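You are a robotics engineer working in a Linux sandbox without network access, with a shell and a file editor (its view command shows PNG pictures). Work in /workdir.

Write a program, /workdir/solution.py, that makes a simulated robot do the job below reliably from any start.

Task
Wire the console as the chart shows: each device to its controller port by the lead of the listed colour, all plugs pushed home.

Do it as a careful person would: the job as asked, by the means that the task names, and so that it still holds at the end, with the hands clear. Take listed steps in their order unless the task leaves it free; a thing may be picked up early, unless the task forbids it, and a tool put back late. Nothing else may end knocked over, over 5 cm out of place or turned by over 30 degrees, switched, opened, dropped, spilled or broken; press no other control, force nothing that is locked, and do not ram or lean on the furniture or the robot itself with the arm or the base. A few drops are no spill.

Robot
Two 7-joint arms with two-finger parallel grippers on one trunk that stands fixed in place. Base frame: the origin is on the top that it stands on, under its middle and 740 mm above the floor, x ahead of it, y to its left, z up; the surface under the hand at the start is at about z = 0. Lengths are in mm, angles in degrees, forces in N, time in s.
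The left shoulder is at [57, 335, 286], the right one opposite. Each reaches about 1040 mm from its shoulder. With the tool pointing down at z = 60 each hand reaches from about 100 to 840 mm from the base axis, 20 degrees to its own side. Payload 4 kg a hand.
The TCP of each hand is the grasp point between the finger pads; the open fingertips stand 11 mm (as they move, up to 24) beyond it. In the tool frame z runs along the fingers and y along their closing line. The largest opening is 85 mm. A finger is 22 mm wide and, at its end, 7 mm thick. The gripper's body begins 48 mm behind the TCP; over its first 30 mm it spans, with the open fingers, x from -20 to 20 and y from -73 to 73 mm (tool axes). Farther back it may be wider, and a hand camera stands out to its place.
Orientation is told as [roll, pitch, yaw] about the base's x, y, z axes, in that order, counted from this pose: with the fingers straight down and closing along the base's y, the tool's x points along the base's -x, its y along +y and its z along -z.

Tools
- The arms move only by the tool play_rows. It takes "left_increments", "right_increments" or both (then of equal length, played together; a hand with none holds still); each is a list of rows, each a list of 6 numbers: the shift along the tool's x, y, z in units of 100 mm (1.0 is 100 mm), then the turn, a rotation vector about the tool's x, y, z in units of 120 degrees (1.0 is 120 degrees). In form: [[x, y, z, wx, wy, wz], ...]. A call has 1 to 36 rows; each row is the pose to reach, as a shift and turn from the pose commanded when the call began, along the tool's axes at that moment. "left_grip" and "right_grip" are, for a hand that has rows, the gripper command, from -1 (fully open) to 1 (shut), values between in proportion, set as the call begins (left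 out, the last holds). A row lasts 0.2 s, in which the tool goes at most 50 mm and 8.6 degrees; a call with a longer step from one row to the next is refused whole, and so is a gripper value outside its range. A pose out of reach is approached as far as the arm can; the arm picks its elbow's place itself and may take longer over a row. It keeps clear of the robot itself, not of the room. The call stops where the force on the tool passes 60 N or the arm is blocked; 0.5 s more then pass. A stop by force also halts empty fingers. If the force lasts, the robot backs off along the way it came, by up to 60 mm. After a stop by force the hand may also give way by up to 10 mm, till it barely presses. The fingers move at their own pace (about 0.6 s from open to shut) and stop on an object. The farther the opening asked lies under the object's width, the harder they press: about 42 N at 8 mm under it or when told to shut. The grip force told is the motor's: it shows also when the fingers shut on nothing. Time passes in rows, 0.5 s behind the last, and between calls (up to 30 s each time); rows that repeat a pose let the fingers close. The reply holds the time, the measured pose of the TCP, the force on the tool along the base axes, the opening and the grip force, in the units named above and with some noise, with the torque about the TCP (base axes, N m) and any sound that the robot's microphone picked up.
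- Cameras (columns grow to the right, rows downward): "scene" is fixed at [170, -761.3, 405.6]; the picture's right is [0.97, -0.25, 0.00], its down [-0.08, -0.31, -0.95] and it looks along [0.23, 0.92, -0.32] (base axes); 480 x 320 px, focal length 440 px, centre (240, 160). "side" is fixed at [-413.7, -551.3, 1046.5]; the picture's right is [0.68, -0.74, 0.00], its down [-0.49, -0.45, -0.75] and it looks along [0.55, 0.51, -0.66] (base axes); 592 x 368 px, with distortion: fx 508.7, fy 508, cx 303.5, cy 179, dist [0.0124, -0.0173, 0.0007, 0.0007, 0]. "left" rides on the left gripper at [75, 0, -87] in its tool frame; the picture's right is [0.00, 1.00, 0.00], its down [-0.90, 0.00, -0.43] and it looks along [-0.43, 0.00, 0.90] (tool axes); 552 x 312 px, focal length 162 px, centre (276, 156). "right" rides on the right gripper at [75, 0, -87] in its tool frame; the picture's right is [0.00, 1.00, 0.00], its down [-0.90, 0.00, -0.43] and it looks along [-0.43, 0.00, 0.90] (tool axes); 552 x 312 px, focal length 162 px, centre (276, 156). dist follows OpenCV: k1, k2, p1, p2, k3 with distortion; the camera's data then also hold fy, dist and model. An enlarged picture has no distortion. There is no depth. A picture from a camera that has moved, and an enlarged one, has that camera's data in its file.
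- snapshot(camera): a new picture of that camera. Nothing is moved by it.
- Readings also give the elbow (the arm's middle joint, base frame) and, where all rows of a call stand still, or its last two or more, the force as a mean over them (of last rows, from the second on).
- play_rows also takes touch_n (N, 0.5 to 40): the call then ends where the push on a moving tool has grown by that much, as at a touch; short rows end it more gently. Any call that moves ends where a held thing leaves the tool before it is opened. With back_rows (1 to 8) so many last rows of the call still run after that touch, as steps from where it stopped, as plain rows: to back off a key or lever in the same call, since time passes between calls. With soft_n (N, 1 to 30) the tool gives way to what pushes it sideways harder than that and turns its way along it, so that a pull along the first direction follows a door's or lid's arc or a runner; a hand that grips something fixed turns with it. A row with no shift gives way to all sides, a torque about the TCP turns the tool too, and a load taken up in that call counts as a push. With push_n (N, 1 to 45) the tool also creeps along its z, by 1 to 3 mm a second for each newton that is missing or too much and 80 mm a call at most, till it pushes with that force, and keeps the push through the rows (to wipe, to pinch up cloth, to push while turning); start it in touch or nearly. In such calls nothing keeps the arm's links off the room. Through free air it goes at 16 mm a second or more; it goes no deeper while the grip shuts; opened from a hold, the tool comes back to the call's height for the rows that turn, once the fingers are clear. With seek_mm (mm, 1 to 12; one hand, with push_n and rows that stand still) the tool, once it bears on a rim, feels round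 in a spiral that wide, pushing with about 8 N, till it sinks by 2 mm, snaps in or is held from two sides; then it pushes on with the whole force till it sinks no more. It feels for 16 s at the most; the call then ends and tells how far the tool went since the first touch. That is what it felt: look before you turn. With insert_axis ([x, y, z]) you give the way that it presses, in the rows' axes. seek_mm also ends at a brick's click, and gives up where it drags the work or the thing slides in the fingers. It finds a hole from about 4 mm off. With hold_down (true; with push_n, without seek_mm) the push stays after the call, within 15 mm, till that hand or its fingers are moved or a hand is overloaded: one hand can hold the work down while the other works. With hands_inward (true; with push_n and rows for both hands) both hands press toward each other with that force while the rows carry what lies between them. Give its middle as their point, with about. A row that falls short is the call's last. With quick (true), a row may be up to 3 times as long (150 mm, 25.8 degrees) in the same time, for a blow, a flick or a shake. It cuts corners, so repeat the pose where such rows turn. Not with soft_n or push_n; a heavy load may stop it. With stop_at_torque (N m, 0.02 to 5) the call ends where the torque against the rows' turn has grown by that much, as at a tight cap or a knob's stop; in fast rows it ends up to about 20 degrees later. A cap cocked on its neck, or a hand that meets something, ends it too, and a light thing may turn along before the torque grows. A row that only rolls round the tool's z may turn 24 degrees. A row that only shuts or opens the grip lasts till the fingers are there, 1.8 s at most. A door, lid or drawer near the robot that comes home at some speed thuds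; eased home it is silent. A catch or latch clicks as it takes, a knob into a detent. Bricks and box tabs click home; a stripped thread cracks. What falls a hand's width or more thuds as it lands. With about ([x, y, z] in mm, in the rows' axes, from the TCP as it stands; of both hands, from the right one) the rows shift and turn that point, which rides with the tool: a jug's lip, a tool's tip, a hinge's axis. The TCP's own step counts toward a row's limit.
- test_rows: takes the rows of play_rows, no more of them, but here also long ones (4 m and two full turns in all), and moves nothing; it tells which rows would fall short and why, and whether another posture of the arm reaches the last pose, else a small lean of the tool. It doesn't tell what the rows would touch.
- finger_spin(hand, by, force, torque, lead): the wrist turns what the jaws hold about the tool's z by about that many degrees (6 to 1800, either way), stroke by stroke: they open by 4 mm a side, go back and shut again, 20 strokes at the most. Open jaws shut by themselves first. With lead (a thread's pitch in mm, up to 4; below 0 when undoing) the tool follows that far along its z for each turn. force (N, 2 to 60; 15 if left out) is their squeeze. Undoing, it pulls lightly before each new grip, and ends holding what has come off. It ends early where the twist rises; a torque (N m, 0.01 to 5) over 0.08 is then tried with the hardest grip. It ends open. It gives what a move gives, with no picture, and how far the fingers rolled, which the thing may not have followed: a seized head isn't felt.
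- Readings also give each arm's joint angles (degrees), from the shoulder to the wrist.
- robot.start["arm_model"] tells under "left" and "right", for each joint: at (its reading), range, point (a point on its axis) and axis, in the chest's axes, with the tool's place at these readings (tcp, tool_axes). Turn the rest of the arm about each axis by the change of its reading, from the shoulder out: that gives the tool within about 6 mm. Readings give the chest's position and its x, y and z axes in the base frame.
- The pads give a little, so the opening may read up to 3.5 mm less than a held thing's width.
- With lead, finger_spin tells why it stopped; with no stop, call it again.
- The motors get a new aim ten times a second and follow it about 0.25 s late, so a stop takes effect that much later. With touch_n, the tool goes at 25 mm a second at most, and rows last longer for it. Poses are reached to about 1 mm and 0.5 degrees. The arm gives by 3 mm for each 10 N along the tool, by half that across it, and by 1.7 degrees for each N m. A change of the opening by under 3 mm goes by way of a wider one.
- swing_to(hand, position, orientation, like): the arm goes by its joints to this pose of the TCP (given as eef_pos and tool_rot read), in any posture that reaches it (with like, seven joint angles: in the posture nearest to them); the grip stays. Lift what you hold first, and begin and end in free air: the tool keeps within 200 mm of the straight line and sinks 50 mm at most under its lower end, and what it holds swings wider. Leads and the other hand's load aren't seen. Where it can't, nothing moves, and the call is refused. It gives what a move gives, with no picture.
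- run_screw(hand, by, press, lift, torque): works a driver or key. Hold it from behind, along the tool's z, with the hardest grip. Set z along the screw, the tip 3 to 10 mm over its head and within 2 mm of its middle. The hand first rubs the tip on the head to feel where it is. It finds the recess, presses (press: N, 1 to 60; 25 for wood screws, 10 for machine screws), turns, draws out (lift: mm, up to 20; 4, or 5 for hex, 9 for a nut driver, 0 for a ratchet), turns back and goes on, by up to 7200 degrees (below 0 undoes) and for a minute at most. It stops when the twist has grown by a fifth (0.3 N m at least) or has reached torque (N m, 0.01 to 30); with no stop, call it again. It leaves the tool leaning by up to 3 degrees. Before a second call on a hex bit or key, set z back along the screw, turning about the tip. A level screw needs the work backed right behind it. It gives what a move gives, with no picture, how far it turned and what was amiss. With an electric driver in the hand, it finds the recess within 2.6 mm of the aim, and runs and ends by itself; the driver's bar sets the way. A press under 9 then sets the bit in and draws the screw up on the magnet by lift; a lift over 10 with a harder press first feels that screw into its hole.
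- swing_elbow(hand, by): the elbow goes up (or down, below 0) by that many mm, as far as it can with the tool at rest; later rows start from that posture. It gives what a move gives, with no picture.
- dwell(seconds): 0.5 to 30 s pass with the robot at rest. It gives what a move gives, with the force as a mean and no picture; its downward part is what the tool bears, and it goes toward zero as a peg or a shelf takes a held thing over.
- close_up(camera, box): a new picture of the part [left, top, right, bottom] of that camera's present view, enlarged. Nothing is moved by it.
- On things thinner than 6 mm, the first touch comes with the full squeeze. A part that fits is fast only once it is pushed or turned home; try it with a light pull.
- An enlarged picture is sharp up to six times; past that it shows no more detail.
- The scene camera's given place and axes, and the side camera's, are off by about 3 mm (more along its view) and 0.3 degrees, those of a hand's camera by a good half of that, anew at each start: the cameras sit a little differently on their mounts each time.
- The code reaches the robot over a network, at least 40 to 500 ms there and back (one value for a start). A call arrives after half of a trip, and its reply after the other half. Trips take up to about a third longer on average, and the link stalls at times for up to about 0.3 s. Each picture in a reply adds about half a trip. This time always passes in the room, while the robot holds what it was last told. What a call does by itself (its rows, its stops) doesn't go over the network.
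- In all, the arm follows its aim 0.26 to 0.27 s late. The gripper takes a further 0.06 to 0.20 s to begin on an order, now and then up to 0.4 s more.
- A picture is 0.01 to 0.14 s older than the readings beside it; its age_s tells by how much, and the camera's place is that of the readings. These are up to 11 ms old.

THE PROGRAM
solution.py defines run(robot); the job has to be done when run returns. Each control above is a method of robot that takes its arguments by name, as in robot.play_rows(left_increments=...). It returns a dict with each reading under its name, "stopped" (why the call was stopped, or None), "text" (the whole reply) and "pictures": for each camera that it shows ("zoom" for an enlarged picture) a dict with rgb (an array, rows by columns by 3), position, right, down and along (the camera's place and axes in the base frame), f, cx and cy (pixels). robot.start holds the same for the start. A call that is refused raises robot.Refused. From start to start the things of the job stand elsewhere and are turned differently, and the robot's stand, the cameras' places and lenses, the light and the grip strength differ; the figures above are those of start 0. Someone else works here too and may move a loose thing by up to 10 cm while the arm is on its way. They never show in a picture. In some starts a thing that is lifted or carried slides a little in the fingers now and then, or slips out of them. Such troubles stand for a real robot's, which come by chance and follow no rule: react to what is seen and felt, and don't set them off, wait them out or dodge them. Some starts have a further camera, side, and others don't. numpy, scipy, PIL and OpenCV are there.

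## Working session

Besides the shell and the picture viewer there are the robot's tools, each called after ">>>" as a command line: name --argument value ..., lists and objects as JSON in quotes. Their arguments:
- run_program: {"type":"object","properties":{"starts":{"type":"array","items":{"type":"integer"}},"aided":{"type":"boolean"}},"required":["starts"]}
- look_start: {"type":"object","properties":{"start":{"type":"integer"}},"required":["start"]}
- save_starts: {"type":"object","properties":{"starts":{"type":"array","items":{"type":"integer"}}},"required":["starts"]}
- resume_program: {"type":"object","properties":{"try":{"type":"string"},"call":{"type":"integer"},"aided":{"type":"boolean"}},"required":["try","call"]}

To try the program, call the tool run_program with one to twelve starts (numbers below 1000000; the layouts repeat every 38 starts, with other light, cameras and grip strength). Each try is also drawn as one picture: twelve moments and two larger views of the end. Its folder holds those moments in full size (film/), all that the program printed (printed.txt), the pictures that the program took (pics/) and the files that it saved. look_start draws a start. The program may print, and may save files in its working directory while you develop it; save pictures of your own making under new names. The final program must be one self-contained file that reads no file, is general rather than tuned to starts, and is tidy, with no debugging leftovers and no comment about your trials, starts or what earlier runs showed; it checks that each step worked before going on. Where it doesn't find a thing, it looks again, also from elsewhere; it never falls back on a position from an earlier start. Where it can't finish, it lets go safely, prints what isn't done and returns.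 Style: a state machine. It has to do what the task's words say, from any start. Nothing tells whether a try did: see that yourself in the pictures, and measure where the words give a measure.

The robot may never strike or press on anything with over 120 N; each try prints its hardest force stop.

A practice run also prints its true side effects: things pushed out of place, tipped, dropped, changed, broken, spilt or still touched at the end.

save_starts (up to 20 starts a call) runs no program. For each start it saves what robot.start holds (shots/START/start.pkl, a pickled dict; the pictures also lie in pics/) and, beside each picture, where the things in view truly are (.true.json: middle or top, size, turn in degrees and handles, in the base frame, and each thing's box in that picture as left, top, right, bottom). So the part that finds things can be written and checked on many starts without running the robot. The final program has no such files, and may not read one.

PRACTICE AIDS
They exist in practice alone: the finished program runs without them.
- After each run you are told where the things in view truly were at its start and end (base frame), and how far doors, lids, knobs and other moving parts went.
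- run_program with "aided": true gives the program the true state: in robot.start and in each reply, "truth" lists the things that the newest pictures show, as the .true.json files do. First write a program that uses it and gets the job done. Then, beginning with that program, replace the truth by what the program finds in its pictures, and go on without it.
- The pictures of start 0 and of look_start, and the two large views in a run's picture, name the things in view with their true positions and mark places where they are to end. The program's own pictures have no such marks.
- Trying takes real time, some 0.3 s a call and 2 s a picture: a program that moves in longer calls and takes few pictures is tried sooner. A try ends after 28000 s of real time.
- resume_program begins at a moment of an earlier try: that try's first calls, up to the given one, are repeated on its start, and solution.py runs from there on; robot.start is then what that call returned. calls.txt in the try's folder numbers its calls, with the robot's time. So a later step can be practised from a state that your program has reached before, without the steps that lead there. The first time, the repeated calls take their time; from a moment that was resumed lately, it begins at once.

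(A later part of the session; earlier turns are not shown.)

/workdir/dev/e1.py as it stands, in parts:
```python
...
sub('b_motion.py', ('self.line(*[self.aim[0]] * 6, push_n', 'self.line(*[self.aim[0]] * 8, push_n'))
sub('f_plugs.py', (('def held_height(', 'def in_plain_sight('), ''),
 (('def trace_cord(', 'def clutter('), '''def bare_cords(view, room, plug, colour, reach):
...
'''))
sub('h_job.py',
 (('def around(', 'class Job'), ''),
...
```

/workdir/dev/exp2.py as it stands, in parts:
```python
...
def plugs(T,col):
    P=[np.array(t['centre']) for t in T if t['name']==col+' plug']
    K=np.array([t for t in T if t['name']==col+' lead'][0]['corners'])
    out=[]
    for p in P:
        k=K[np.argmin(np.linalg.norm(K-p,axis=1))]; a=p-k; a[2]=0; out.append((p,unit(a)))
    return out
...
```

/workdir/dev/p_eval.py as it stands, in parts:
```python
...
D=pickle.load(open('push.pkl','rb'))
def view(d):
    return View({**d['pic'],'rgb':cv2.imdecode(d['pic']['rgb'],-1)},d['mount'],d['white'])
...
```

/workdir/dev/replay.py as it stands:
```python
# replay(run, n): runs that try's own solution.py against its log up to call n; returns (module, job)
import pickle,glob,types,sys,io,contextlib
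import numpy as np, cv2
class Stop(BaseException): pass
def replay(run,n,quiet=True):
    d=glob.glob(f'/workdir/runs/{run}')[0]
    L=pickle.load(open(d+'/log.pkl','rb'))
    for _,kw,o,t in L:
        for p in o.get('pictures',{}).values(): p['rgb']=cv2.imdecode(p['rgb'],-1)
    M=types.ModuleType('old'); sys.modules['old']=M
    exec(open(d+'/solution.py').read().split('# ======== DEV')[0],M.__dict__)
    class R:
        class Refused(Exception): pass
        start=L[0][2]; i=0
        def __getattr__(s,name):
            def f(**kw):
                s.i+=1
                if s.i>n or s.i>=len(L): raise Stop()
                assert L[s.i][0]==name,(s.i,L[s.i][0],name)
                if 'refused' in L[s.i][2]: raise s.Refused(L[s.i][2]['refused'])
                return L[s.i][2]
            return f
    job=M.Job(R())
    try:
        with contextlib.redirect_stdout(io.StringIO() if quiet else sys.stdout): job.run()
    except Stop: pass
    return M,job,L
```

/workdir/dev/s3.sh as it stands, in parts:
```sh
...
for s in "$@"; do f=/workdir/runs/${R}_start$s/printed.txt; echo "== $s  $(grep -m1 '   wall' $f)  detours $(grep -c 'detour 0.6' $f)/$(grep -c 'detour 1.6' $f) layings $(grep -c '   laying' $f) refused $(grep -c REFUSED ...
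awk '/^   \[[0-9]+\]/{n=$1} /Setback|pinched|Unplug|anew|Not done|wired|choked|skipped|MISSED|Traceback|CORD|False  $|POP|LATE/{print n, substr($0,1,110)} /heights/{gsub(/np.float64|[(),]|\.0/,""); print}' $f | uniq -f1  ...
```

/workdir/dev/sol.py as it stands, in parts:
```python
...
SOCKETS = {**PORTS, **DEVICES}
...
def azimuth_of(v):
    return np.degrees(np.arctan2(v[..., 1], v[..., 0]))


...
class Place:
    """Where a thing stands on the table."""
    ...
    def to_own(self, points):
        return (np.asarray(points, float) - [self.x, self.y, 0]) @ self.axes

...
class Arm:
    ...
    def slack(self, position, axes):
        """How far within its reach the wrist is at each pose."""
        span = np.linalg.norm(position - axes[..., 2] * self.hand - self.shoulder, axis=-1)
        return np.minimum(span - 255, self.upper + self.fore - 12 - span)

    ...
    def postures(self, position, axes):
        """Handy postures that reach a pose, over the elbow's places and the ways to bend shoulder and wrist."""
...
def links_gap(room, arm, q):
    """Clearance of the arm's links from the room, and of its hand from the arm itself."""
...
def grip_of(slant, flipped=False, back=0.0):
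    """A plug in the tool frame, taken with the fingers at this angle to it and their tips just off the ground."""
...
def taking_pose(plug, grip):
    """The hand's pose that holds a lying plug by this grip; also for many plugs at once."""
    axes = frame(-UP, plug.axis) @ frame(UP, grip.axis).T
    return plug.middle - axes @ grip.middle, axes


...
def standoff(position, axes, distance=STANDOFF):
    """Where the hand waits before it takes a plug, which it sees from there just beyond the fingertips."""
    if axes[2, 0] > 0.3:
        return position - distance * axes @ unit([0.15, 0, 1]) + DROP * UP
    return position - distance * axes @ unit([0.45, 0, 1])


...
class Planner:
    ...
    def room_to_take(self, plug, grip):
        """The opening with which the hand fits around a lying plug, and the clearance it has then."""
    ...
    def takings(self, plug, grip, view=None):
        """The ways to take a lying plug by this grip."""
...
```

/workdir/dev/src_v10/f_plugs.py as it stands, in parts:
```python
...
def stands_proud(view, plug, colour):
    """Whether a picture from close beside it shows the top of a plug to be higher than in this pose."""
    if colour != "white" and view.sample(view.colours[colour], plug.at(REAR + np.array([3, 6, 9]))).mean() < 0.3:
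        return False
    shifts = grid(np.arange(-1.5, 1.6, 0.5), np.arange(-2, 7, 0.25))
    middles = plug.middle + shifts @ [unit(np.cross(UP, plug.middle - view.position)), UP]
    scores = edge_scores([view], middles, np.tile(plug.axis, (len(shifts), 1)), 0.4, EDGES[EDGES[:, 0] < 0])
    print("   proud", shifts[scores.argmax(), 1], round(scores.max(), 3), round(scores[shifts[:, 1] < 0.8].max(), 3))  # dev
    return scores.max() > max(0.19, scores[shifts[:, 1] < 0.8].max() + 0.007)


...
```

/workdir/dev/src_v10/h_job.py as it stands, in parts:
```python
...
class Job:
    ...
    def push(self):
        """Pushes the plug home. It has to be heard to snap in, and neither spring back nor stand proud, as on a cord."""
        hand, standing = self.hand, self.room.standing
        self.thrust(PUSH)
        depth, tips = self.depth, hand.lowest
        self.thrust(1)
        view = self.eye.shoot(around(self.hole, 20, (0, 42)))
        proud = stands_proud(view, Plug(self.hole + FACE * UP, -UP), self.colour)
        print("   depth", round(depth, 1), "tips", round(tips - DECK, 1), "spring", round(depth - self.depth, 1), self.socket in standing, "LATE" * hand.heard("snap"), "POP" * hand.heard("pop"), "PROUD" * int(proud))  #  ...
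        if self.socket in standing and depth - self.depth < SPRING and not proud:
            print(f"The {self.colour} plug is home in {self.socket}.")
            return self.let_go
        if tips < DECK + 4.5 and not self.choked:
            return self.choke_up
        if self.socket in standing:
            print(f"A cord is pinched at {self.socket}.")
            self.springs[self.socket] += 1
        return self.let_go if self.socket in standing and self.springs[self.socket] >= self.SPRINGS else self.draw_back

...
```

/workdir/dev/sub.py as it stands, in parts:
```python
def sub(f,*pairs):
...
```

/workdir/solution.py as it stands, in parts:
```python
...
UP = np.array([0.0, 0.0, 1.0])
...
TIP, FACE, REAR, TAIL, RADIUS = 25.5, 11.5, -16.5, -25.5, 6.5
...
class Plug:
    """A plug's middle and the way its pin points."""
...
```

View /workdir/view/a.png

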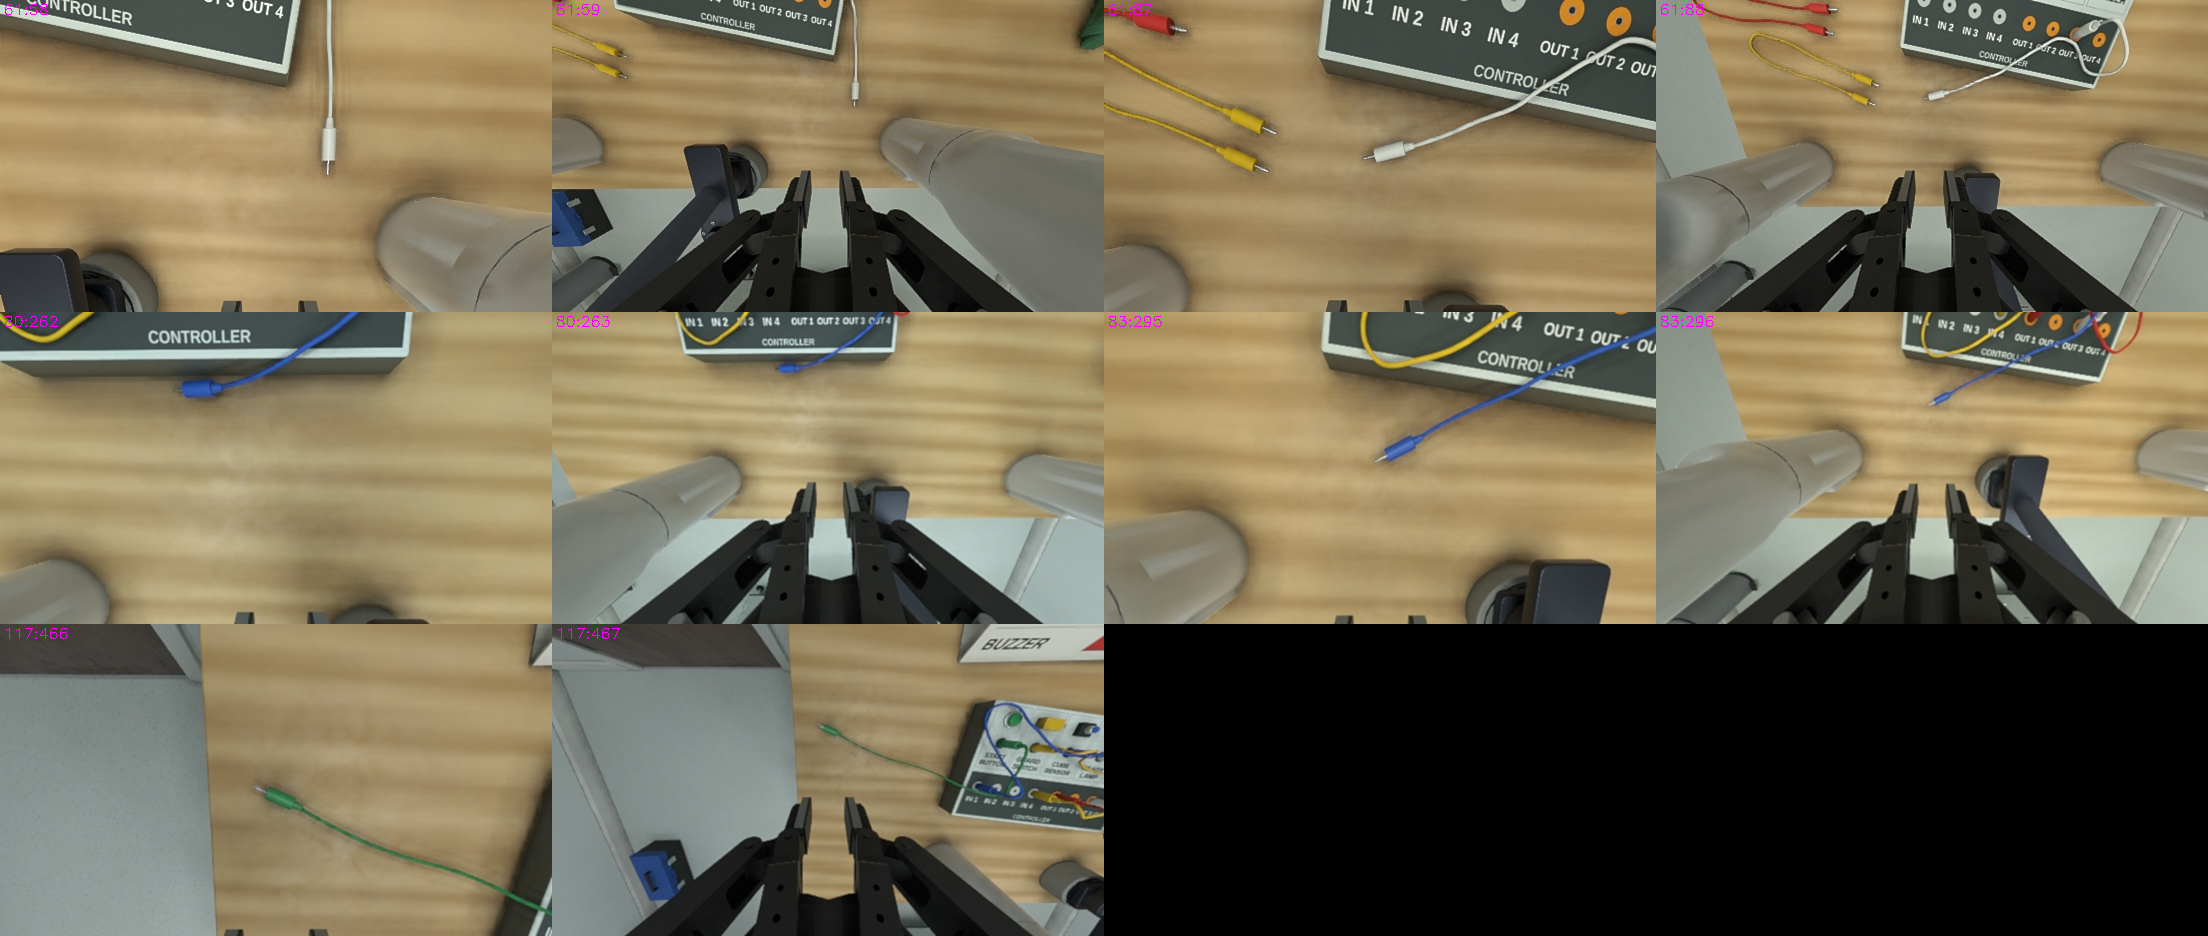

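```bash
cd /workdir/dev; cat > t_why2.py <<'E'
import replay as RP, numpy as np, sys
for run,n in (('024_start61',59),('024_start61',88),('024_start83',296),('024_start80',263)):
    M,j,L=RP.replay(run,n)
    P=j.planner; p=j.plugs[0]
    print(run,n,'plug',p.middle.round(),'az',M.azimuth_of(p.axis).round(),'layings',j.layings,'lying',len(j.room.lying))
    for sl in (35,50,70,90,110,130):
        for fl in (False,True):
            g=M.grip_of(sl,fl); pos,ax=M.taking_pose(p,g); w=M.standoff(pos,ax)
            q=j.hand.arm.postures(w,ax)
            print('  ',sl,fl,'gap %.0f'%P.room_to_take(p,g)[1],'slack %.0f'%j.hand.arm.slack(pos,ax),'post',len(q),'links',M.links_gap(j.room,j.hand.arm,q).max().round() if len(q) else None,'n',len(P.takings(p,g)))
E
time python3 t_why2.py
```

```text
024_start61 59 plug [ 151. -229.    6.] az 178.0 layings 0 lying 9
   35 False gap -14 slack 42 post 22 links 58.0 n 0
   35 True gap -14 slack 45 post 24 links 69.0 n 0
   50 False gap -7 slack 78 post 26 links 90.0 n 0
   50 True gap -0 slack 81 post 26 links 60.0 n 0
   70 False gap 13 slack 123 post 32 links -27.0 n 0
   70 True gap 13 slack 123 post 32 links -37.0 n 0
   90 False gap -6 slack 154 post 25 links -37.0 n 0
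   90 True gap -11 slack 154 post 23 links -6.0 n 0
   110 False gap -17 slack 167 post 20 links -4.0 n 0
   110 True gap -27 slack 167 post 20 links -6.0 n 0
   130 False gap -29 slack 160 post 16 links -4.0 n 0
   130 True gap -29 slack 160 post 12 links 8.0 n 0
024_start61 88 plug [194.  70.   6.] az 102.0 layings 0 lying 9
   35 False gap -21 slack 157 post 15 links 33.0 n 0
   35 True gap -28 slack 162 post 21 links 56.0 n 0
   50 False gap -10 slack 219 post 24 links 30.0 n 0
   50 True gap -17 slack 226 post 22 links 57.0 n 0
   70 False gap -3 slack 148 post 18 links 103.0 n 0
   70 True gap -3 slack 148 post 19 links 103.0 n 0
   90 False gap -0 slack 44 post 16 links 103.0 n 0
   90 True gap -0 slack 44 post 16 links 91.0 n 0
   110 False gap 4 slack -62 post 0 links None n 0
   110 True gap 4 slack -62 post 0 links None n 0
   130 False gap 6 slack -143 post 0 links None n 0
   130 True gap 6 slack -143 post 0 links None n 0
024_start83 296 plug [162. 127.   6.] az 117.0 layings 0 lying 3
   35 False gap -24 slack 216 post 22 links 25.0 n 0
   35 True gap -43 slack 221 post 27 links 38.0 n 0
   50 False gap -9 slack 189 post 28 links 70.0 n 0
   50 True gap -18 slack 182 post 27 links 79.0 n 0
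   70 False gap -1 slack 86 post 18 links 112.0 n 0
   70 True gap -1 slack 86 post 21 links 105.0 n 0
   90 False gap 4 slack -20 post 16 links 86.0 n 0
   90 True gap 4 slack -20 post 0 links None n 0
   110 False gap 8 slack -131 post 0 links None n 0
   110 True gap 8 slack -131 post 0 links None n 0
   130 False gap -28 slack -223 post 0 links None n 0
   130 True gap -50 slack -223 post 0 links None n 0
024_start80 263 plug [264. 169.   6.] az 93.0 layings 0 lying 3
   35 False gap -1 slack 231 post 24 links 58.0 n 0
   35 True gap -8 slack 233 post 24 links 66.0 n 0
   50 False gap -1 slack 179 post 26 links 90.0 n 0
   50 True gap -1 slack 174 post 25 links 86.0 n 0
   70 False gap -1 slack 91 post 24 links 121.0 n 0
   70 True gap -1 slack 91 post 24 links 112.0 n 0
   90 False gap -1 slack 11 post 21 links 101.0 n 0
   90 True gap -1 slack 11 post 0 links None n 0
   110 False gap -1 slack -47 post 0 links None n 0
   110 True gap -1 slack -47 post 0 links None n 0
   130 False gap -1 slack -56 post 0 links None n 0
   130 True gap -1 slack -56 post 0 links None n 0
real	4m47.455s
user	4m41.947s
sys	0m12.140s
```

```bash
cd /workdir/dev; cat > e_tmp.py <<'E'
from sub import sub
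sub('f_plugs.py',
 ('np.arange(-2, 7, 0.25))','np.arange(-2, 4.6, 0.25))'),
 ('round(scores[shifts[:, 1] < 0.8].max(), 3))','round(scores[shifts[:, 1] < 1.3].max(), 3))'),
 ('scores[shifts[:, 1] < 0.8].max() + 0.007)','scores[shifts[:, 1] < 1.3].max() + 0.007)'))
sub('h_job.py',
 ('print(f"A cord is pinched at {self.socket}.")','print(f"The plug in {self.socket} springs back or stands proud.")'))
E
python3 e_tmp.py; sed -i 's/Setback|pinched/Setback|proud\\.|pinched/' s3.sh; ./build.sh; python3 - <<'E'
from p_eval import *
import io,contextlib
for k,d in D.items():
    with contextlib.redirect_stdout(io.StringIO()) as o: f=stands_proud(view(d),Plug(d['hole']+FACE*UP,-UP),d['col'])
    if f: print(k,d['col'],d['ring'],d['line'],o.getvalue().strip())
E
python3 t_lint.py; grep -c "# dev" ../solution.py; grep -n "#" ../solution.py | cut -c1-170
```

```text
('019_20', 54) white True depth 17.0 tips 0.6 spring 0.3 True proud 2.25 0.216 0.116
('019_23', 121) red True depth 16.8 tips 2.5 spring -0.8 False proud 4.0 0.229 0.159
('020_42', 300) blue True depth 16.1 tips 3.5 spring 1.4 False proud 4.0 0.218 0.123
('020_42', 306) blue True depth 19.6 tips 2.9 spring 1.2 False proud 4.5 0.215 0.127
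('020_58', 164) red True depth 12.4 tips 5.6 spring 0.3 False proud 3.0 0.228 0.132
('021_51', 398) green False depth 15.3 tips 2.7 spring 0.5 False proud 2.25 0.205 0.135
('021_51', 404) green False depth 20.6 tips 3.3 spring 0.6 False proud 1.75 0.214 0.192
('021_51', 436) green False depth 21.4 tips 2.2 spring 0.9 False proud 1.5 0.204 0.167
('022_79', 146) red True depth 12.8 tips 7.2 spring 0.3 False proud 2.0 0.219 0.132
('022_79', 166) red True depth 12.5 tips 6.7 spring 0.2 True proud 1.75 0.226 0.17
unused top set()
Setback []; NoWay []; Snag []; Place []; Plug []; Arm []; Room []; Load []; Hand []; View []; Eye []; Table []; Step []; Planner []; Job []; 
unused attrs set()
undefined top kind
undefined top first
undefined top n
undefined top name
undefined top weight
undefined top points
2131 lines; long [(538, 127), (916, 127), (1365, 127), (1441, 127)]
blank runs [] prints ['print(f"Setback in \'{state.__name__}\': {setback}.")', 'print("The chart says:", "; ".join(f"{device} to {port} by {colour}" f', 'print(f"Plugging the {self.in_the_way} lead anew, as its cord lies ove', 'print(f"Unplugging the lead, as {reason}.")', 'print(f"The {self.colour} plug is home in {self.socket}.")', 'print(f"The plug in {self.socket} springs back or stands proud.")', 'print("Not done: " + "; ".join(undone) if undone else "The console is ']
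0
29:# The console, in its own frame: x along the rows, y from the ports to the devices.
39:# The chart, in its own frame: x to the right along its foot, y toward its back.
44:# A plug, along its axis from its middle toward the pin.
49:# The hand, in the tool frame.
68:# ---------------------------------------------------------------- geometry
169:# ---------------------------------------------------------------- the arm and what is in its way
394:# ---------------------------------------------------------------- moving
665:# ---------------------------------------------------------------- pictures
774:# ---------------------------------------------------------------- the console
875:# ---------------------------------------------------------------- the chart
992:# ---------------------------------------------------------------- the plugs
994:# Points on and around a plug's outline: along its axis, across it, and the weight of its colour there.
1006:# The edges of a plug: along its axis, out from it, the angle round it from the side that faces the camera,
1007:# the edge's normal (along and out), and its weight. Angles over 90 are the far rims of the body's ends.
1223:# ---------------------------------------------------------------- planning
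1344:    # ---- taking
1418:    # ---- plugging in
1459:    # ---- laying down
1531:# ---------------------------------------------------------------- the job
1590:    # ---- getting to know the place
1669:    # ---- finding and taking a plug
1828:    # ---- carrying it
1929:    # ---- plugging it in
2072:    # ---- the end
```

```bash
cd /workdir/dev; rm -rf src_v10; cp -r src src_v10; cp ../solution.py final_v10.py; md5sum ../solution.py
```

```text
45abd10a5a9ced38b74054cefbedbf87  ../solution.py
```

>>> run_program --starts '[28,29,30,31,32,33,34,35,36,37]'

```text
start 28: the program ran to its end; ended at 949 s after 357 calls; force stops 0; side effects: none; picture: runs/025_start28/film.png
truly, at the start (base frame, mm): green lead middle [477.0, 441.0, 2.0]; green plug middle [437.0, 329.0, 7.0], turned -147.0 degrees; green plug middle [471.0, 322.0, 7.0], turned -15.0 degrees; yellow lead middle [219.0, 470.0, 2.0]; yellow plug middle [217.0, 351.0, 7.0], turned -6.0 degrees; yellow plug middle [252.0, 356.0, 7.0], turned -5.0 degrees; blue lead middle [563.0, 423.0, 2.0]; blue plug middle [564.0, 304.0, 7.0], turned -167.0 degrees; blue plug middle [598.0, 309.0, 7.0], turned 2.0 degrees; white lead middle [401.0, 428.0, 2.0]; white plug middle [366.0, 314.0, 7.0], turned -145.0 degrees; white plug middle [400.0, 309.0, 7.0], turned -13.0 degrees; red lead middle [276.0, 463.0, 2.0]; red plug middle [290.0, 345.0, 7.0], turned -140.0 degrees; red plug middle [324.0, 354.0, 7.0], turned 12.0 degrees; wiring console middle [364.0, 51.0, 32.0], turned -96.0 degrees
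truly, at the end (base frame, mm): green lead middle [376.0, 142.0, 85.0]; green plug middle [418.0, 170.0, 58.0], turned -101.0 degrees; green plug middle [335.0, 152.0, 58.0], turned -52.0 degrees; yellow lead middle [347.0, 30.0, 79.0]; yellow plug middle [411.0, 109.0, 58.0], turned 91.0 degrees; yellow plug middle [327.0, 78.0, 58.0], turned -153.0 degrees; blue lead middle [344.0, 130.0, 74.0]; blue plug middle [404.0, 47.0, 58.0], turned 75.0 degrees; blue plug middle [339.0, 189.0, 58.0], turned 59.0 degrees; white lead middle [372.0, -88.0, 62.0]; white plug middle [397.0, -15.0, 58.0], turned -77.0 degrees; white plug middle [313.0, -40.0, 58.0], turned 66.0 degrees; red lead middle [334.0, -50.0, 66.0]; red plug middle [322.0, 34.0, 58.0], turned 87.0 degrees; red plug middle [390.0, -76.0, 58.0], turned 2.0 degrees; wiring console middle [364.0, 51.0, 32.0], turned -96.0 degrees
The chart says: START BUTTON to IN 2 by green; GUARD SWITCH to IN 4 by yellow; CUBE SENSOR to IN 1 by blue; READY LAMP to OUT 3 by white; BUZZER to OUT 1 by red
The white plug is home in READY LAMP.
The white plug is home in OUT 3.
The red plug is home in BUZZER.
The red plug is home in OUT 1.
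The yellow plug is home in IN 4.
The yellow plug is home in GUARD SWITCH.
The blue plug is home in CUBE SENSOR.
The blue plug is home in IN 1.
The green plug is home in START BUTTON.
The green plug is home in IN 2.
The console is wired as the chart shows.

start 29: the program ran to its end; ended at 937 s after 378 calls; force stops 0; side effects: none; picture: runs/025_start29/film.png
truly, at the start (base frame, mm): green lead middle [471.0, 539.0, 2.0]; green plug middle [441.0, 423.0, 7.0], turned -160.0 degrees; green plug middle [476.0, 420.0, 7.0], turned -11.0 degrees; yellow lead middle [168.0, 498.0, 3.0]; yellow plug middle [164.0, 370.0, 6.0], turned 1.0 degrees; yellow plug middle [197.0, 395.0, 6.0], turned -1.0 degrees; blue lead middle [563.0, 484.0, 2.0]; blue plug middle [551.0, 365.0, 7.0], turned -174.0 degrees; blue plug middle [586.0, 366.0, 7.0], turned -4.0 degrees; white lead middle [392.0, 479.0, 2.0]; white plug middle [373.0, 361.0, 7.0], turned -137.0 degrees; white plug middle [408.0, 361.0, 7.0], turned -5.0 degrees; red lead middle [228.0, 468.0, 2.0]; red plug middle [260.0, 355.0, 7.0], turned -162.0 degrees; red plug middle [288.0, 365.0, 7.0], turned 22.0 degrees; wiring console middle [348.0, 130.0, 32.0], turned -90.0 degrees
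truly, at the end (base frame, mm): green lead middle [291.0, 235.0, 82.0]; green plug middle [308.0, 227.0, 58.0], turned 79.0 degrees; green plug middle [388.0, 254.0, 58.0], turned 77.0 degrees; yellow lead middle [340.0, 103.0, 90.0]; yellow plug middle [388.0, 192.0, 58.0], turned 116.0 degrees; yellow plug middle [308.0, 153.0, 58.0], turned -152.0 degrees; blue lead middle [289.0, 185.0, 77.0]; blue plug middle [388.0, 130.0, 58.0], turned 79.0 degrees; blue plug middle [308.0, 264.0, 58.0], turned -161.0 degrees; white lead middle [360.0, -7.0, 63.0]; white plug middle [388.0, 68.0, 58.0], turned 77.0 degrees; white plug middle [308.0, 33.0, 58.0], turned -129.0 degrees; red lead middle [303.0, 38.0, 76.0]; red plug middle [308.0, 108.0, 58.0], turned 106.0 degrees; red plug middle [388.0, 6.0, 58.0], turned 118.0 degrees; wiring console middle [348.0, 130.0, 32.0], turned -90.0 degrees
The chart says: START BUTTON to IN 2 by green; GUARD SWITCH to IN 4 by yellow; CUBE SENSOR to IN 1 by blue; READY LAMP to OUT 3 by white; BUZZER to OUT 1 by red
The white plug is home in OUT 3.
The white plug is home in READY LAMP.
The red plug is home in BUZZER.
The red plug is home in OUT 1.
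The yellow plug is home in IN 4.
The yellow plug is home in GUARD SWITCH.
The blue plug is home in CUBE SENSOR.
The blue plug is home in IN 1.
The green plug is home in START BUTTON.
The green plug is home in IN 2.
The console is wired as the chart shows.

start 30: the program ran to its end; ended at 1070 s after 430 calls; force stops 0; side effects: none; picture: runs/025_start30/film.png
truly, at the start (base frame, mm): green lead middle [425.0, 491.0, 3.0]; green plug middle [381.0, 379.0, 7.0], turned 79.0 degrees; green plug middle [423.0, 373.0, 7.0], turned -19.0 degrees; yellow lead middle [179.0, 411.0, 3.0]; yellow plug middle [150.0, 300.0, 6.0], turned 1.0 degrees; yellow plug middle [185.0, 288.0, 6.0], turned -6.0 degrees; blue lead middle [549.0, 406.0, 2.0]; blue plug middle [478.0, 311.0, 7.0], turned 155.0 degrees; blue plug middle [508.0, 294.0, 7.0], turned -36.0 degrees; white lead middle [379.0, 402.0, 2.0]; white plug middle [393.0, 284.0, 7.0], turned -61.0 degrees; white plug middle [427.0, 292.0, 7.0], turned 3.0 degrees; red lead middle [232.0, 411.0, 2.0]; red plug middle [275.0, 300.0, 7.0], turned -153.0 degrees; red plug middle [305.0, 315.0, 7.0], turned 26.0 degrees; wiring chart middle [576.0, 19.0, 133.0], turned -89.0 degrees
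truly, at the end (base frame, mm): green lead middle [296.0, 152.0, 89.0]; green plug middle [339.0, 192.0, 58.0], turned -90.0 degrees; green plug middle [256.0, 170.0, 58.0], turned -50.0 degrees; yellow lead middle [251.0, 61.0, 79.0]; yellow plug middle [251.0, 97.0, 58.0], turned 0.0 degrees; yellow plug middle [334.0, 130.0, 58.0], turned 179.0 degrees; blue lead middle [256.0, 113.0, 100.0]; blue plug middle [329.0, 68.0, 58.0], turned 31.0 degrees; blue plug middle [259.0, 207.0, 58.0], turned 49.0 degrees; white lead middle [286.0, -58.0, 74.0]; white plug middle [242.0, -22.0, 58.0], turned 69.0 degrees; white plug middle [324.0, 6.0, 58.0], turned 21.0 degrees; red lead middle [219.0, -10.0, 70.0]; red plug middle [247.0, 52.0, 58.0], turned 116.0 degrees; red plug middle [319.0, -56.0, 58.0], turned 158.0 degrees; wiring console middle [289.0, 71.0, 32.0], turned -94.0 degrees
The chart says: START BUTTON to IN 2 by green; GUARD SWITCH to IN 4 by yellow; CUBE SENSOR to IN 1 by blue; READY LAMP to OUT 3 by white; BUZZER to OUT 1 by red
Setback in 'gauge': the hand has no room at READY LAMP.
The white plug is home in OUT 3.
The white plug is home in READY LAMP.
The red plug is home in BUZZER.
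The red plug is home in OUT 1.
The yellow plug is home in GUARD SWITCH.
The yellow plug is home in IN 4.
The blue plug is home in CUBE SENSOR.
The blue plug is home in IN 1.
The green plug is home in START BUTTON.
The green plug is home in IN 2.
The console is wired as the chart shows.

start 31: the program ran to its end; ended at 1149 s after 479 calls; force stops 0; side effects: none; picture: runs/025_start31/film.png
truly, at the start (base frame, mm): green lead middle [404.0, 295.0, 2.0]; green plug middle [388.0, 176.0, 7.0], turned -26.0 degrees; green plug middle [422.0, 178.0, 7.0], turned -4.0 degrees; yellow lead middle [218.0, 286.0, 2.0]; yellow plug middle [148.0, 189.0, 7.0], turned -48.0 degrees; yellow plug middle [180.0, 173.0, 7.0], turned -62.0 degrees; blue lead middle [480.0, 293.0, 2.0]; blue plug middle [520.0, 183.0, 7.0], turned -152.0 degrees; blue plug middle [550.0, 194.0, 7.0], turned -145.0 degrees; white lead middle [344.0, 314.0, 2.0]; white plug middle [321.0, 207.0, 7.0], turned 2.0 degrees; white plug middle [356.0, 187.0, 7.0], turned -5.0 degrees; red lead middle [286.0, 280.0, 2.0]; red plug middle [252.0, 165.0, 7.0], turned -28.0 degrees; red plug middle [285.0, 162.0, 7.0], turned -8.0 degrees; wiring chart middle [571.0, -103.0, 133.0], turned -87.0 degrees
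truly, at the end (base frame, mm): green lead middle [315.0, -52.0, 89.0]; green plug middle [259.0, -10.0, 58.0], turned -165.0 degrees; green plug middle [338.0, 21.0, 58.0], turned 122.0 degrees; yellow lead middle [273.0, -103.0, 87.0]; yellow plug middle [340.0, -41.0, 58.0], turned 88.0 degrees; yellow plug middle [262.0, -84.0, 58.0], turned -142.0 degrees; blue lead middle [262.0, -91.0, 91.0]; blue plug middle [343.0, -103.0, 58.0], turned -164.0 degrees; blue plug middle [257.0, 27.0, 58.0], turned 79.0 degrees; white lead middle [337.0, -241.0, 76.0]; white plug middle [345.0, -165.0, 58.0], turned -48.0 degrees; white plug middle [267.0, -203.0, 58.0], turned 82.0 degrees; red lead middle [256.0, -224.0, 72.0]; red plug middle [264.0, -129.0, 58.0], turned 72.0 degrees; red plug middle [348.0, -227.0, 58.0], turned -157.0 degrees; wiring console middle [303.0, -105.0, 32.0], turned -88.0 degrees
The chart says: START BUTTON to IN 2 by green; GUARD SWITCH to IN 4 by yellow; CUBE SENSOR to IN 1 by blue; READY LAMP to OUT 3 by white; BUZZER to OUT 1 by red
The white plug is home in READY LAMP.
The white plug is home in OUT 3.
The red plug is home in BUZZER.
The red plug is home in OUT 1.
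The yellow plug is home in IN 4.
Setback in 'approach': there is no free way for the arm.
The blue plug is home in CUBE SENSOR.
The blue plug is home in IN 1.
The yellow plug is home in GUARD SWITCH.
The green plug is home in IN 2.
The green plug is home in START BUTTON.
The console is wired as the chart shows.

start 32: the program ran to its end; ended at 944 s after 399 calls; force stops 0; side effects: none; picture: runs/025_start32/film.png
truly, at the start (base frame, mm): green lead middle [466.0, 415.0, 2.0]; green plug middle [440.0, 298.0, 7.0], turned -145.0 degrees; green plug middle [475.0, 296.0, 7.0], turned -8.0 degrees; yellow lead middle [152.0, 463.0, 2.0]; yellow plug middle [183.0, 348.0, 7.0], turned 15.0 degrees; yellow plug middle [215.0, 362.0, 7.0], turned -10.0 degrees; blue lead middle [534.0, 441.0, 2.0]; blue plug middle [547.0, 322.0, 7.0], turned -161.0 degrees; blue plug middle [581.0, 331.0, 7.0], turned 8.0 degrees; white lead middle [415.0, 453.0, 2.0]; white plug middle [367.0, 343.0, 7.0], turned -30.0 degrees; white plug middle [401.0, 334.0, 7.0], turned -18.0 degrees; red lead middle [352.0, 433.0, 2.0]; red plug middle [291.0, 331.0, 7.0], turned 173.0 degrees; red plug middle [323.0, 318.0, 7.0], turned -27.0 degrees; wiring console middle [363.0, 63.0, 32.0], turned -93.0 degrees
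truly, at the end (base frame, mm): green lead middle [360.0, 206.0, 61.0]; green plug middle [410.0, 184.0, 58.0], turned -95.0 degrees; green plug middle [328.0, 161.0, 58.0], turned -41.0 degrees; yellow lead middle [388.0, 46.0, 71.0]; yellow plug middle [406.0, 122.0, 58.0], turned 149.0 degrees; yellow plug middle [324.0, 87.0, 58.0], turned -139.0 degrees; blue lead middle [349.0, 142.0, 70.0]; blue plug middle [403.0, 60.0, 58.0], turned 10.0 degrees; blue plug middle [330.0, 198.0, 58.0], turned 55.0 degrees; white lead middle [383.0, -73.0, 67.0]; white plug middle [317.0, -31.0, 58.0], turned -121.0 degrees; white plug middle [399.0, -2.0, 58.0], turned 41.0 degrees; red lead middle [343.0, -67.0, 79.0]; red plug middle [396.0, -63.0, 58.0], turned -81.0 degrees; red plug middle [321.0, 42.0, 58.0], turned 36.0 degrees; wiring console middle [363.0, 63.0, 32.0], turned -93.0 degrees
The chart says: START BUTTON to IN 2 by green; GUARD SWITCH to IN 4 by yellow; CUBE SENSOR to IN 1 by blue; READY LAMP to OUT 3 by white; BUZZER to OUT 1 by red
The white plug is home in OUT 3.
The white plug is home in READY LAMP.
The red plug is home in BUZZER.
The red plug is home in OUT 1.
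The yellow plug is home in IN 4.
The yellow plug is home in GUARD SWITCH.
The blue plug is home in CUBE SENSOR.
The blue plug is home in IN 1.
The green plug is home in START BUTTON.
The green plug is home in IN 2.
The console is wired as the chart shows.

start 33: the program ran to its end; ended at 1084 s after 442 calls; force stops 0; side effects: none; picture: runs/025_start33/film.png
truly, at the start (base frame, mm): green lead middle [446.0, 541.0, 2.0]; green plug middle [437.0, 424.0, 7.0], turned -5.0 degrees; green plug middle [472.0, 423.0, 7.0], turned 2.0 degrees; yellow lead middle [198.0, 552.0, 2.0]; yellow plug middle [185.0, 433.0, 7.0], turned -6.0 degrees; yellow plug middle [220.0, 435.0, 7.0], turned -32.0 degrees; blue lead middle [654.0, 520.0, 2.0]; blue plug middle [587.0, 421.0, 7.0], turned 158.0 degrees; blue plug middle [618.0, 406.0, 7.0], turned -33.0 degrees; white lead middle [389.0, 551.0, 2.0]; white plug middle [367.0, 433.0, 7.0], turned -18.0 degrees; white plug middle [404.0, 434.0, 7.0], turned -1.0 degrees; red lead middle [293.0, 536.0, 2.0]; red plug middle [287.0, 416.0, 7.0], turned -151.0 degrees; red plug middle [321.0, 420.0, 7.0], turned 2.0 degrees; wiring console middle [339.0, 158.0, 32.0], turned -86.0 degrees
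truly, at the end (base frame, mm): green lead middle [337.0, 214.0, 76.0]; green plug middle [370.0, 284.0, 58.0], turned 77.0 degrees; green plug middle [292.0, 251.0, 58.0], turned -76.0 degrees; yellow lead middle [290.0, 232.0, 69.0]; yellow plug middle [374.0, 222.0, 58.0], turned 49.0 degrees; yellow plug middle [297.0, 177.0, 58.0], turned -147.0 degrees; blue lead middle [377.0, 203.0, 83.0]; blue plug middle [290.0, 288.0, 58.0], turned -129.0 degrees; blue plug middle [379.0, 161.0, 58.0], turned 77.0 degrees; white lead middle [333.0, 14.0, 73.0]; white plug middle [383.0, 99.0, 58.0], turned 87.0 degrees; white plug middle [306.0, 58.0, 58.0], turned -144.0 degrees; red lead middle [311.0, 65.0, 81.0]; red plug middle [300.0, 132.0, 58.0], turned 83.0 degrees; red plug middle [387.0, 37.0, 58.0], turned 179.0 degrees; wiring console middle [339.0, 158.0, 32.0], turned -86.0 degrees
The chart says: START BUTTON to IN 2 by green; GUARD SWITCH to IN 4 by yellow; CUBE SENSOR to IN 1 by blue; READY LAMP to OUT 3 by white; BUZZER to OUT 1 by red
The white plug is home in OUT 3.
The white plug is home in READY LAMP.
The red plug is home in BUZZER.
Unplugging the lead, as the hand has no room at the red plug.
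The red plug is home in BUZZER.
The red plug is home in OUT 1.
The yellow plug is home in IN 4.
The yellow plug is home in GUARD SWITCH.
The blue plug is home in IN 1.
The blue plug is home in CUBE SENSOR.
The green plug is home in START BUTTON.
The green plug is home in IN 2.
The console is wired as the chart shows.

start 34: the program ran to its end; ended at 973 s after 403 calls; force stops 0; side effects: none; picture: runs/025_start34/film.png
truly, at the start (base frame, mm): green lead middle [466.0, 392.0, 2.0]; green plug middle [435.0, 277.0, 7.0], turned -143.0 degrees; green plug middle [470.0, 273.0, 7.0], turned -11.0 degrees; yellow lead middle [248.0, 434.0, 4.0]; yellow plug middle [198.0, 320.0, 6.0], turned -16.0 degrees; yellow plug middle [237.0, 322.0, 6.0], turned -14.0 degrees; blue lead middle [539.0, 407.0, 2.0]; blue plug middle [542.0, 287.0, 7.0], turned -166.0 degrees; blue plug middle [577.0, 293.0, 7.0], turned 3.0 degrees; white lead middle [383.0, 400.0, 2.0]; white plug middle [365.0, 282.0, 7.0], turned -136.0 degrees; white plug middle [400.0, 282.0, 7.0], turned -4.0 degrees; red lead middle [276.0, 430.0, 3.0]; red plug middle [288.0, 310.0, 6.0], turned -167.0 degrees; red plug middle [323.0, 321.0, 6.0], turned -170.0 degrees; wiring console middle [335.0, 35.0, 32.0], turned -103.0 degrees
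truly, at the end (base frame, mm): green lead middle [364.0, 173.0, 67.0]; green plug middle [403.0, 146.0, 58.0], turned -86.0 degrees; green plug middle [319.0, 138.0, 58.0], turned -54.0 degrees; yellow lead middle [322.0, 122.0, 67.0]; yellow plug middle [389.0, 85.0, 58.0], turned 105.0 degrees; yellow plug middle [302.0, 66.0, 58.0], turned -177.0 degrees; blue lead middle [297.0, 81.0, 79.0]; blue plug middle [328.0, 174.0, 58.0], turned 105.0 degrees; blue plug middle [374.0, 25.0, 58.0], turned -70.0 degrees; white lead middle [343.0, -103.0, 64.0]; white plug middle [360.0, -35.0, 58.0], turned -91.0 degrees; white plug middle [274.0, -50.0, 58.0], turned 4.0 degrees; red lead middle [289.0, -64.0, 63.0]; red plug middle [291.0, 22.0, 58.0], turned 59.0 degrees; red plug middle [346.0, -95.0, 58.0], turned -79.0 degrees; wiring console middle [335.0, 35.0, 32.0], turned -103.0 degrees
The chart says: START BUTTON to IN 2 by green; GUARD SWITCH to IN 4 by yellow; CUBE SENSOR to IN 1 by blue; READY LAMP to OUT 3 by white; BUZZER to OUT 1 by red
The white plug is home in READY LAMP.
The white plug is home in OUT 3.
The red plug is home in BUZZER.
The red plug is home in OUT 1.
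The yellow plug is home in IN 4.
The yellow plug is home in GUARD SWITCH.
The blue plug is home in IN 1.
The blue plug is home in CUBE SENSOR.
The green plug is home in START BUTTON.
The green plug is home in IN 2.
The console is wired as the chart shows.

start 35: the program ran to its end; ended at 1636 s after 667 calls; force stops 0; side effects: none; picture: runs/025_start35/film.png
truly, at the start (base frame, mm): green lead middle [418.0, 299.0, 2.0]; green plug middle [390.0, 183.0, 7.0], turned -141.0 degrees; green plug middle [425.0, 180.0, 7.0], turned -9.0 degrees; yellow lead middle [158.0, 266.0, 3.0]; yellow plug middle [127.0, 151.0, 7.0], turned -11.0 degrees; yellow plug middle [163.0, 146.0, 7.0], turned -6.0 degrees; blue lead middle [524.0, 306.0, 2.0]; blue plug middle [475.0, 197.0, 7.0], turned 168.0 degrees; blue plug middle [509.0, 187.0, 7.0], turned -23.0 degrees; white lead middle [322.0, 290.0, 2.0]; white plug middle [315.0, 171.0, 7.0], turned -131.0 degrees; white plug middle [350.0, 174.0, 7.0], turned 1.0 degrees; red lead middle [195.0, 262.0, 4.0]; red plug middle [238.0, 139.0, 6.0], turned 26.0 degrees; red plug middle [263.0, 183.0, 7.0], turned 12.0 degrees; wiring console middle [305.0, -74.0, 32.0], turned -83.0 degrees
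truly, at the end (base frame, mm): green lead middle [319.0, 78.0, 61.0]; green plug middle [254.0, 17.0, 58.0], turned 169.0 degrees; green plug middle [331.0, 54.0, 58.0], turned 100.0 degrees; yellow lead middle [278.0, 1.0, 64.0]; yellow plug middle [337.0, -8.0, 58.0], turned -172.0 degrees; yellow plug middle [262.0, -56.0, 58.0], turned -157.0 degrees; blue lead middle [285.0, -3.0, 69.0]; blue plug middle [250.0, 54.0, 58.0], turned 83.0 degrees; blue plug middle [345.0, -69.0, 58.0], turned 66.0 degrees; white lead middle [348.0, -199.0, 63.0]; white plug middle [276.0, -174.0, 58.0], turned 156.0 degrees; white plug middle [352.0, -131.0, 58.0], turned -41.0 degrees; red lead middle [262.0, -162.0, 83.0]; red plug middle [268.0, -101.0, 58.0], turned 126.0 degrees; red plug middle [359.0, -192.0, 58.0], turned 156.0 degrees; wiring console middle [305.0, -74.0, 32.0], turned -83.0 degrees
truly, parts that move: door lever turns from 0 (shut) to 40 (open) degrees: -0 at the start, -0 to -0 on the way, -0 at the end
The chart says: START BUTTON to IN 2 by green; GUARD SWITCH to IN 4 by yellow; CUBE SENSOR to IN 1 by blue; READY LAMP to OUT 3 by white; BUZZER to OUT 1 by red
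The white plug is home in READY LAMP.
Unplugging the lead, as the hand has no room at the white plug.
The white plug is home in READY LAMP.
The white plug is home in OUT 3.
The red plug is home in BUZZER.
The red plug is home in OUT 1.
The yellow plug is home in IN 4.
The yellow plug is home in GUARD SWITCH.
Setback in 'choke_up': the blue plug slipped out of the fingers.
The blue plug is home in CUBE SENSOR.
Setback in 'gauge': it can't be seen how the plug sits in the fingers.
The blue plug is home in IN 1.
The green plug is home in IN 2.
The green plug is home in START BUTTON.
The console is wired as the chart shows.

start 36: the program ran to its end; ended at 1071 s after 445 calls; force stops 0; side effects: none; picture: runs/025_start36/film.png
truly, at the start (base frame, mm): green lead middle [648.0, 285.0, 2.0]; green plug middle [550.0, 218.0, 7.0], turned 177.0 degrees; green plug middle [574.0, 192.0, 7.0], turned -51.0 degrees; yellow lead middle [418.0, 476.0, 2.0]; yellow plug middle [358.0, 373.0, 7.0], turned -30.0 degrees; yellow plug middle [391.0, 360.0, 7.0], turned -56.0 degrees; blue lead middle [741.0, 184.0, 2.0]; blue plug middle [635.0, 131.0, 7.0], turned 128.0 degrees; blue plug middle [654.0, 102.0, 7.0], turned -62.0 degrees; white lead middle [617.0, 335.0, 2.0]; white plug middle [513.0, 277.0, 7.0], turned 171.0 degrees; white plug middle [534.0, 249.0, 7.0], turned -57.0 degrees; red lead middle [520.0, 421.0, 2.0]; red plug middle [442.0, 330.0, 7.0], turned 172.0 degrees; red plug middle [471.0, 312.0, 7.0], turned -36.0 degrees; wiring chart middle [479.0, -114.0, 133.0], turned -134.0 degrees
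truly, at the end (base frame, mm): green lead middle [368.0, 133.0, 104.0]; green plug middle [378.0, 192.0, 58.0], turned 53.0 degrees; green plug middle [450.0, 148.0, 58.0], turned 47.0 degrees; yellow lead middle [329.0, 66.0, 86.0]; yellow plug middle [321.0, 145.0, 58.0], turned -150.0 degrees; yellow plug middle [402.0, 109.0, 58.0], turned -95.0 degrees; blue lead middle [351.0, 138.0, 71.0]; blue plug middle [406.0, 216.0, 58.0], turned -50.0 degrees; blue plug middle [355.0, 69.0, 58.0], turned 146.0 degrees; white lead middle [222.0, 1.0, 54.0]; white plug middle [229.0, 69.0, 58.0], turned -140.0 degrees; white plug middle [307.0, 30.0, 58.0], turned -94.0 degrees; red lead middle [211.0, 35.0, 69.0]; red plug middle [259.0, -10.0, 58.0], turned -125.0 degrees; red plug middle [286.0, 116.0, 58.0], turned -103.0 degrees; wiring console middle [329.0, 100.0, 32.0], turned -140.0 degrees
The chart says: START BUTTON to IN 2 by green; GUARD SWITCH to IN 4 by yellow; CUBE SENSOR to IN 1 by blue; READY LAMP to OUT 3 by white; BUZZER to OUT 1 by red
The white plug is home in OUT 3.
The white plug is home in READY LAMP.
The red plug is home in BUZZER.
The red plug is home in OUT 1.
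The yellow plug is home in GUARD SWITCH.
The yellow plug is home in IN 4.
The blue plug is home in IN 1.
Setback in 'gauge': the hand has no room at CUBE SENSOR.
The blue plug is home in CUBE SENSOR.
The green plug is home in IN 2.
The green plug is home in START BUTTON.
The console is wired as the chart shows.

start 37: the program ran to its end; ended at 1339 s after 545 calls; force stops 0; side effects: none; picture: runs/025_start37/film.png
truly, at the start (base frame, mm): green lead middle [403.0, 482.0, 3.0]; green plug middle [393.0, 373.0, 7.0], turned 24.0 degrees; green plug middle [424.0, 358.0, 7.0], turned -2.0 degrees; yellow lead middle [220.0, 478.0, 2.0]; yellow plug middle [156.0, 377.0, 7.0], turned -32.0 degrees; yellow plug middle [189.0, 363.0, 7.0], turned -58.0 degrees; blue lead middle [509.0, 425.0, 2.0]; blue plug middle [489.0, 308.0, 7.0], turned -178.0 degrees; blue plug middle [523.0, 307.0, 7.0], turned -8.0 degrees; white lead middle [357.0, 448.0, 3.0]; white plug middle [318.0, 335.0, 6.0], turned -13.0 degrees; white plug middle [353.0, 329.0, 7.0], turned -16.0 degrees; red lead middle [276.0, 428.0, 2.0]; red plug middle [232.0, 317.0, 7.0], turned -169.0 degrees; red plug middle [266.0, 309.0, 7.0], turned -16.0 degrees; wiring chart middle [547.0, 47.0, 133.0], turned -86.0 degrees
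truly, at the end (base frame, mm): green lead middle [274.0, 156.0, 91.0]; green plug middle [348.0, 197.0, 58.0], turned -133.0 degrees; green plug middle [266.0, 176.0, 58.0], turned -109.0 degrees; yellow lead middle [273.0, 172.0, 70.0]; yellow plug middle [259.0, 102.0, 58.0], turned 101.0 degrees; yellow plug middle [342.0, 135.0, 58.0], turned 73.0 degrees; blue lead middle [271.0, 104.0, 76.0]; blue plug middle [337.0, 73.0, 58.0], turned 139.0 degrees; blue plug middle [268.0, 213.0, 58.0], turned -171.0 degrees; white lead middle [285.0, -21.0, 65.0]; white plug middle [250.0, -16.0, 58.0], turned 87.0 degrees; white plug middle [332.0, 11.0, 58.0], turned 11.0 degrees; red lead middle [231.0, 0.0, 64.0]; red plug middle [256.0, 57.0, 58.0], turned 136.0 degrees; red plug middle [327.0, -50.0, 58.0], turned 168.0 degrees; wiring console middle [297.0, 77.0, 32.0], turned -95.0 degrees
The chart says: START BUTTON to IN 2 by green; GUARD SWITCH to IN 4 by yellow; CUBE SENSOR to IN 1 by blue; READY LAMP to OUT 3 by white; BUZZER to OUT 1 by red
The white plug is home in READY LAMP.
The white plug is home in OUT 3.
The red plug is home in BUZZER.
Unplugging the lead, as the hand has no room at the red plug.
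The red plug is home in BUZZER.
The red plug is home in OUT 1.
The yellow plug is home in GUARD SWITCH.
The yellow plug is home in IN 4.
The blue plug is home in CUBE SENSOR.
The blue plug is home in IN 1.
The green plug is home in START BUTTON.
The green plug is home in IN 2.
The console is wired as the chart shows.
```

```bash
cd /workdir/dev; python3 - <<'E'
from sol import *
T={28:((364,51,-96),dict(green=[(418,170),(335,152)],yellow=[(411,109),(327,78)],blue=[(404,47),(339,189)],white=[(397,-15),(313,-40)],red=[(322,34),(390,-76)])),
29:((348,130,-90),dict(green=[(308,227),(388,254)],yellow=[(388,192),(308,153)],blue=[(388,130),(308,264)],white=[(388,68),(308,33)],red=[(308,108),(388,6)])),
30:((289,71,-94),dict(green=[(339,192),(256,170)],yellow=[(251,97),(334,130)],blue=[(329,68),(259,207)],white=[(242,-22),(324,6)],red=[(247,52),(319,-56)])),
31:((303,-105,-88),dict(green=[(259,-10),(338,21)],yellow=[(340,-41),(262,-84)],blue=[(343,-103),(257,27)],white=[(345,-165),(267,-203)],red=[(264,-129),(348,-227)])),
32:((363,63,-93),dict(green=[(410,184),(328,161)],yellow=[(406,122),(324,87)],blue=[(403,60),(330,198)],white=[(317,-31),(399,-2)],red=[(396,-63),(321,42)])),
33:((339,158,-86),dict(green=[(370,284),(292,251)],yellow=[(374,222),(297,177)],blue=[(290,288),(379,161)],white=[(383,99),(306,58)],red=[(300,132),(387,37)])),
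34:((335,35,-103),dict(green=[(403,146),(319,138)],yellow=[(389,85),(302,66)],blue=[(328,174),(374,25)],white=[(360,-35),(274,-50)],red=[(291,22),(346,-95)])),
35:((305,-74,-83),dict(green=[(254,17),(331,54)],yellow=[(337,-8),(262,-56)],blue=[(250,54),(345,-69)],white=[(276,-174),(352,-131)],red=[(268,-101),(359,-192)])),
36:((329,100,-140),dict(green=[(378,192),(450,148)],yellow=[(321,145),(402,109)],blue=[(406,216),(355,69)],white=[(229,69),(307,30)],red=[(259,-10),(286,116)])),
37:((297,77,-95),dict(green=[(348,197),(266,176)],yellow=[(259,102),(342,135)],blue=[(337,73),(268,213)],white=[(250,-16),(332,11)],red=[(256,57),(327,-50)]))}
W=dict(green={'START BUTTON','IN 2'},yellow={'GUARD SWITCH','IN 4'},blue={'CUBE SENSOR','IN 1'},white={'READY LAMP','OUT 3'},red={'BUZZER','OUT 1'})
for s,(c,P) in T.items():
    c=Place(*c); ok=True; worst=0
    for col,ps in P.items():
        got=set()
        for p in ps:
            o=c.to_own([*p,0])[:2]; n=min(SOCKETS,key=lambda k:np.linalg.norm(o-SOCKETS[k])); worst=max(worst,np.linalg.norm(o-SOCKETS[n])); got.add(n)
        ok&=got==W[col]
    print(s,ok,round(worst,1))
E
python3 - <<'E'
import cv2,glob,numpy as np
im=cv2.imread('/workdir/runs/025_start35/film.png'); print(im.shape); print(sorted(glob.glob('/workdir/runs/025_start35/pics/*'))[-6:])
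E
```

```text
28 True 1.4
29 True 0.5
30 True 1.5
31 True 1.4
32 True 1.2
33 True 1.0
34 True 1.9
35 True 1.4
36 True 1.1
37 True 1.3
(1000, 1280, 3)
['/workdir/runs/025_start35/pics/723_zoom.json', '/workdir/runs/025_start35/pics/723_zoom.png', '/workdir/runs/025_start35/pics/725_zoom.json', '/workdir/runs/025_start35/pics/725_zoom.png', '/workdir/runs/025_start35/pics/727_zoom.json', '/workdir/runs/025_start35/pics/727_zoom.png']
```

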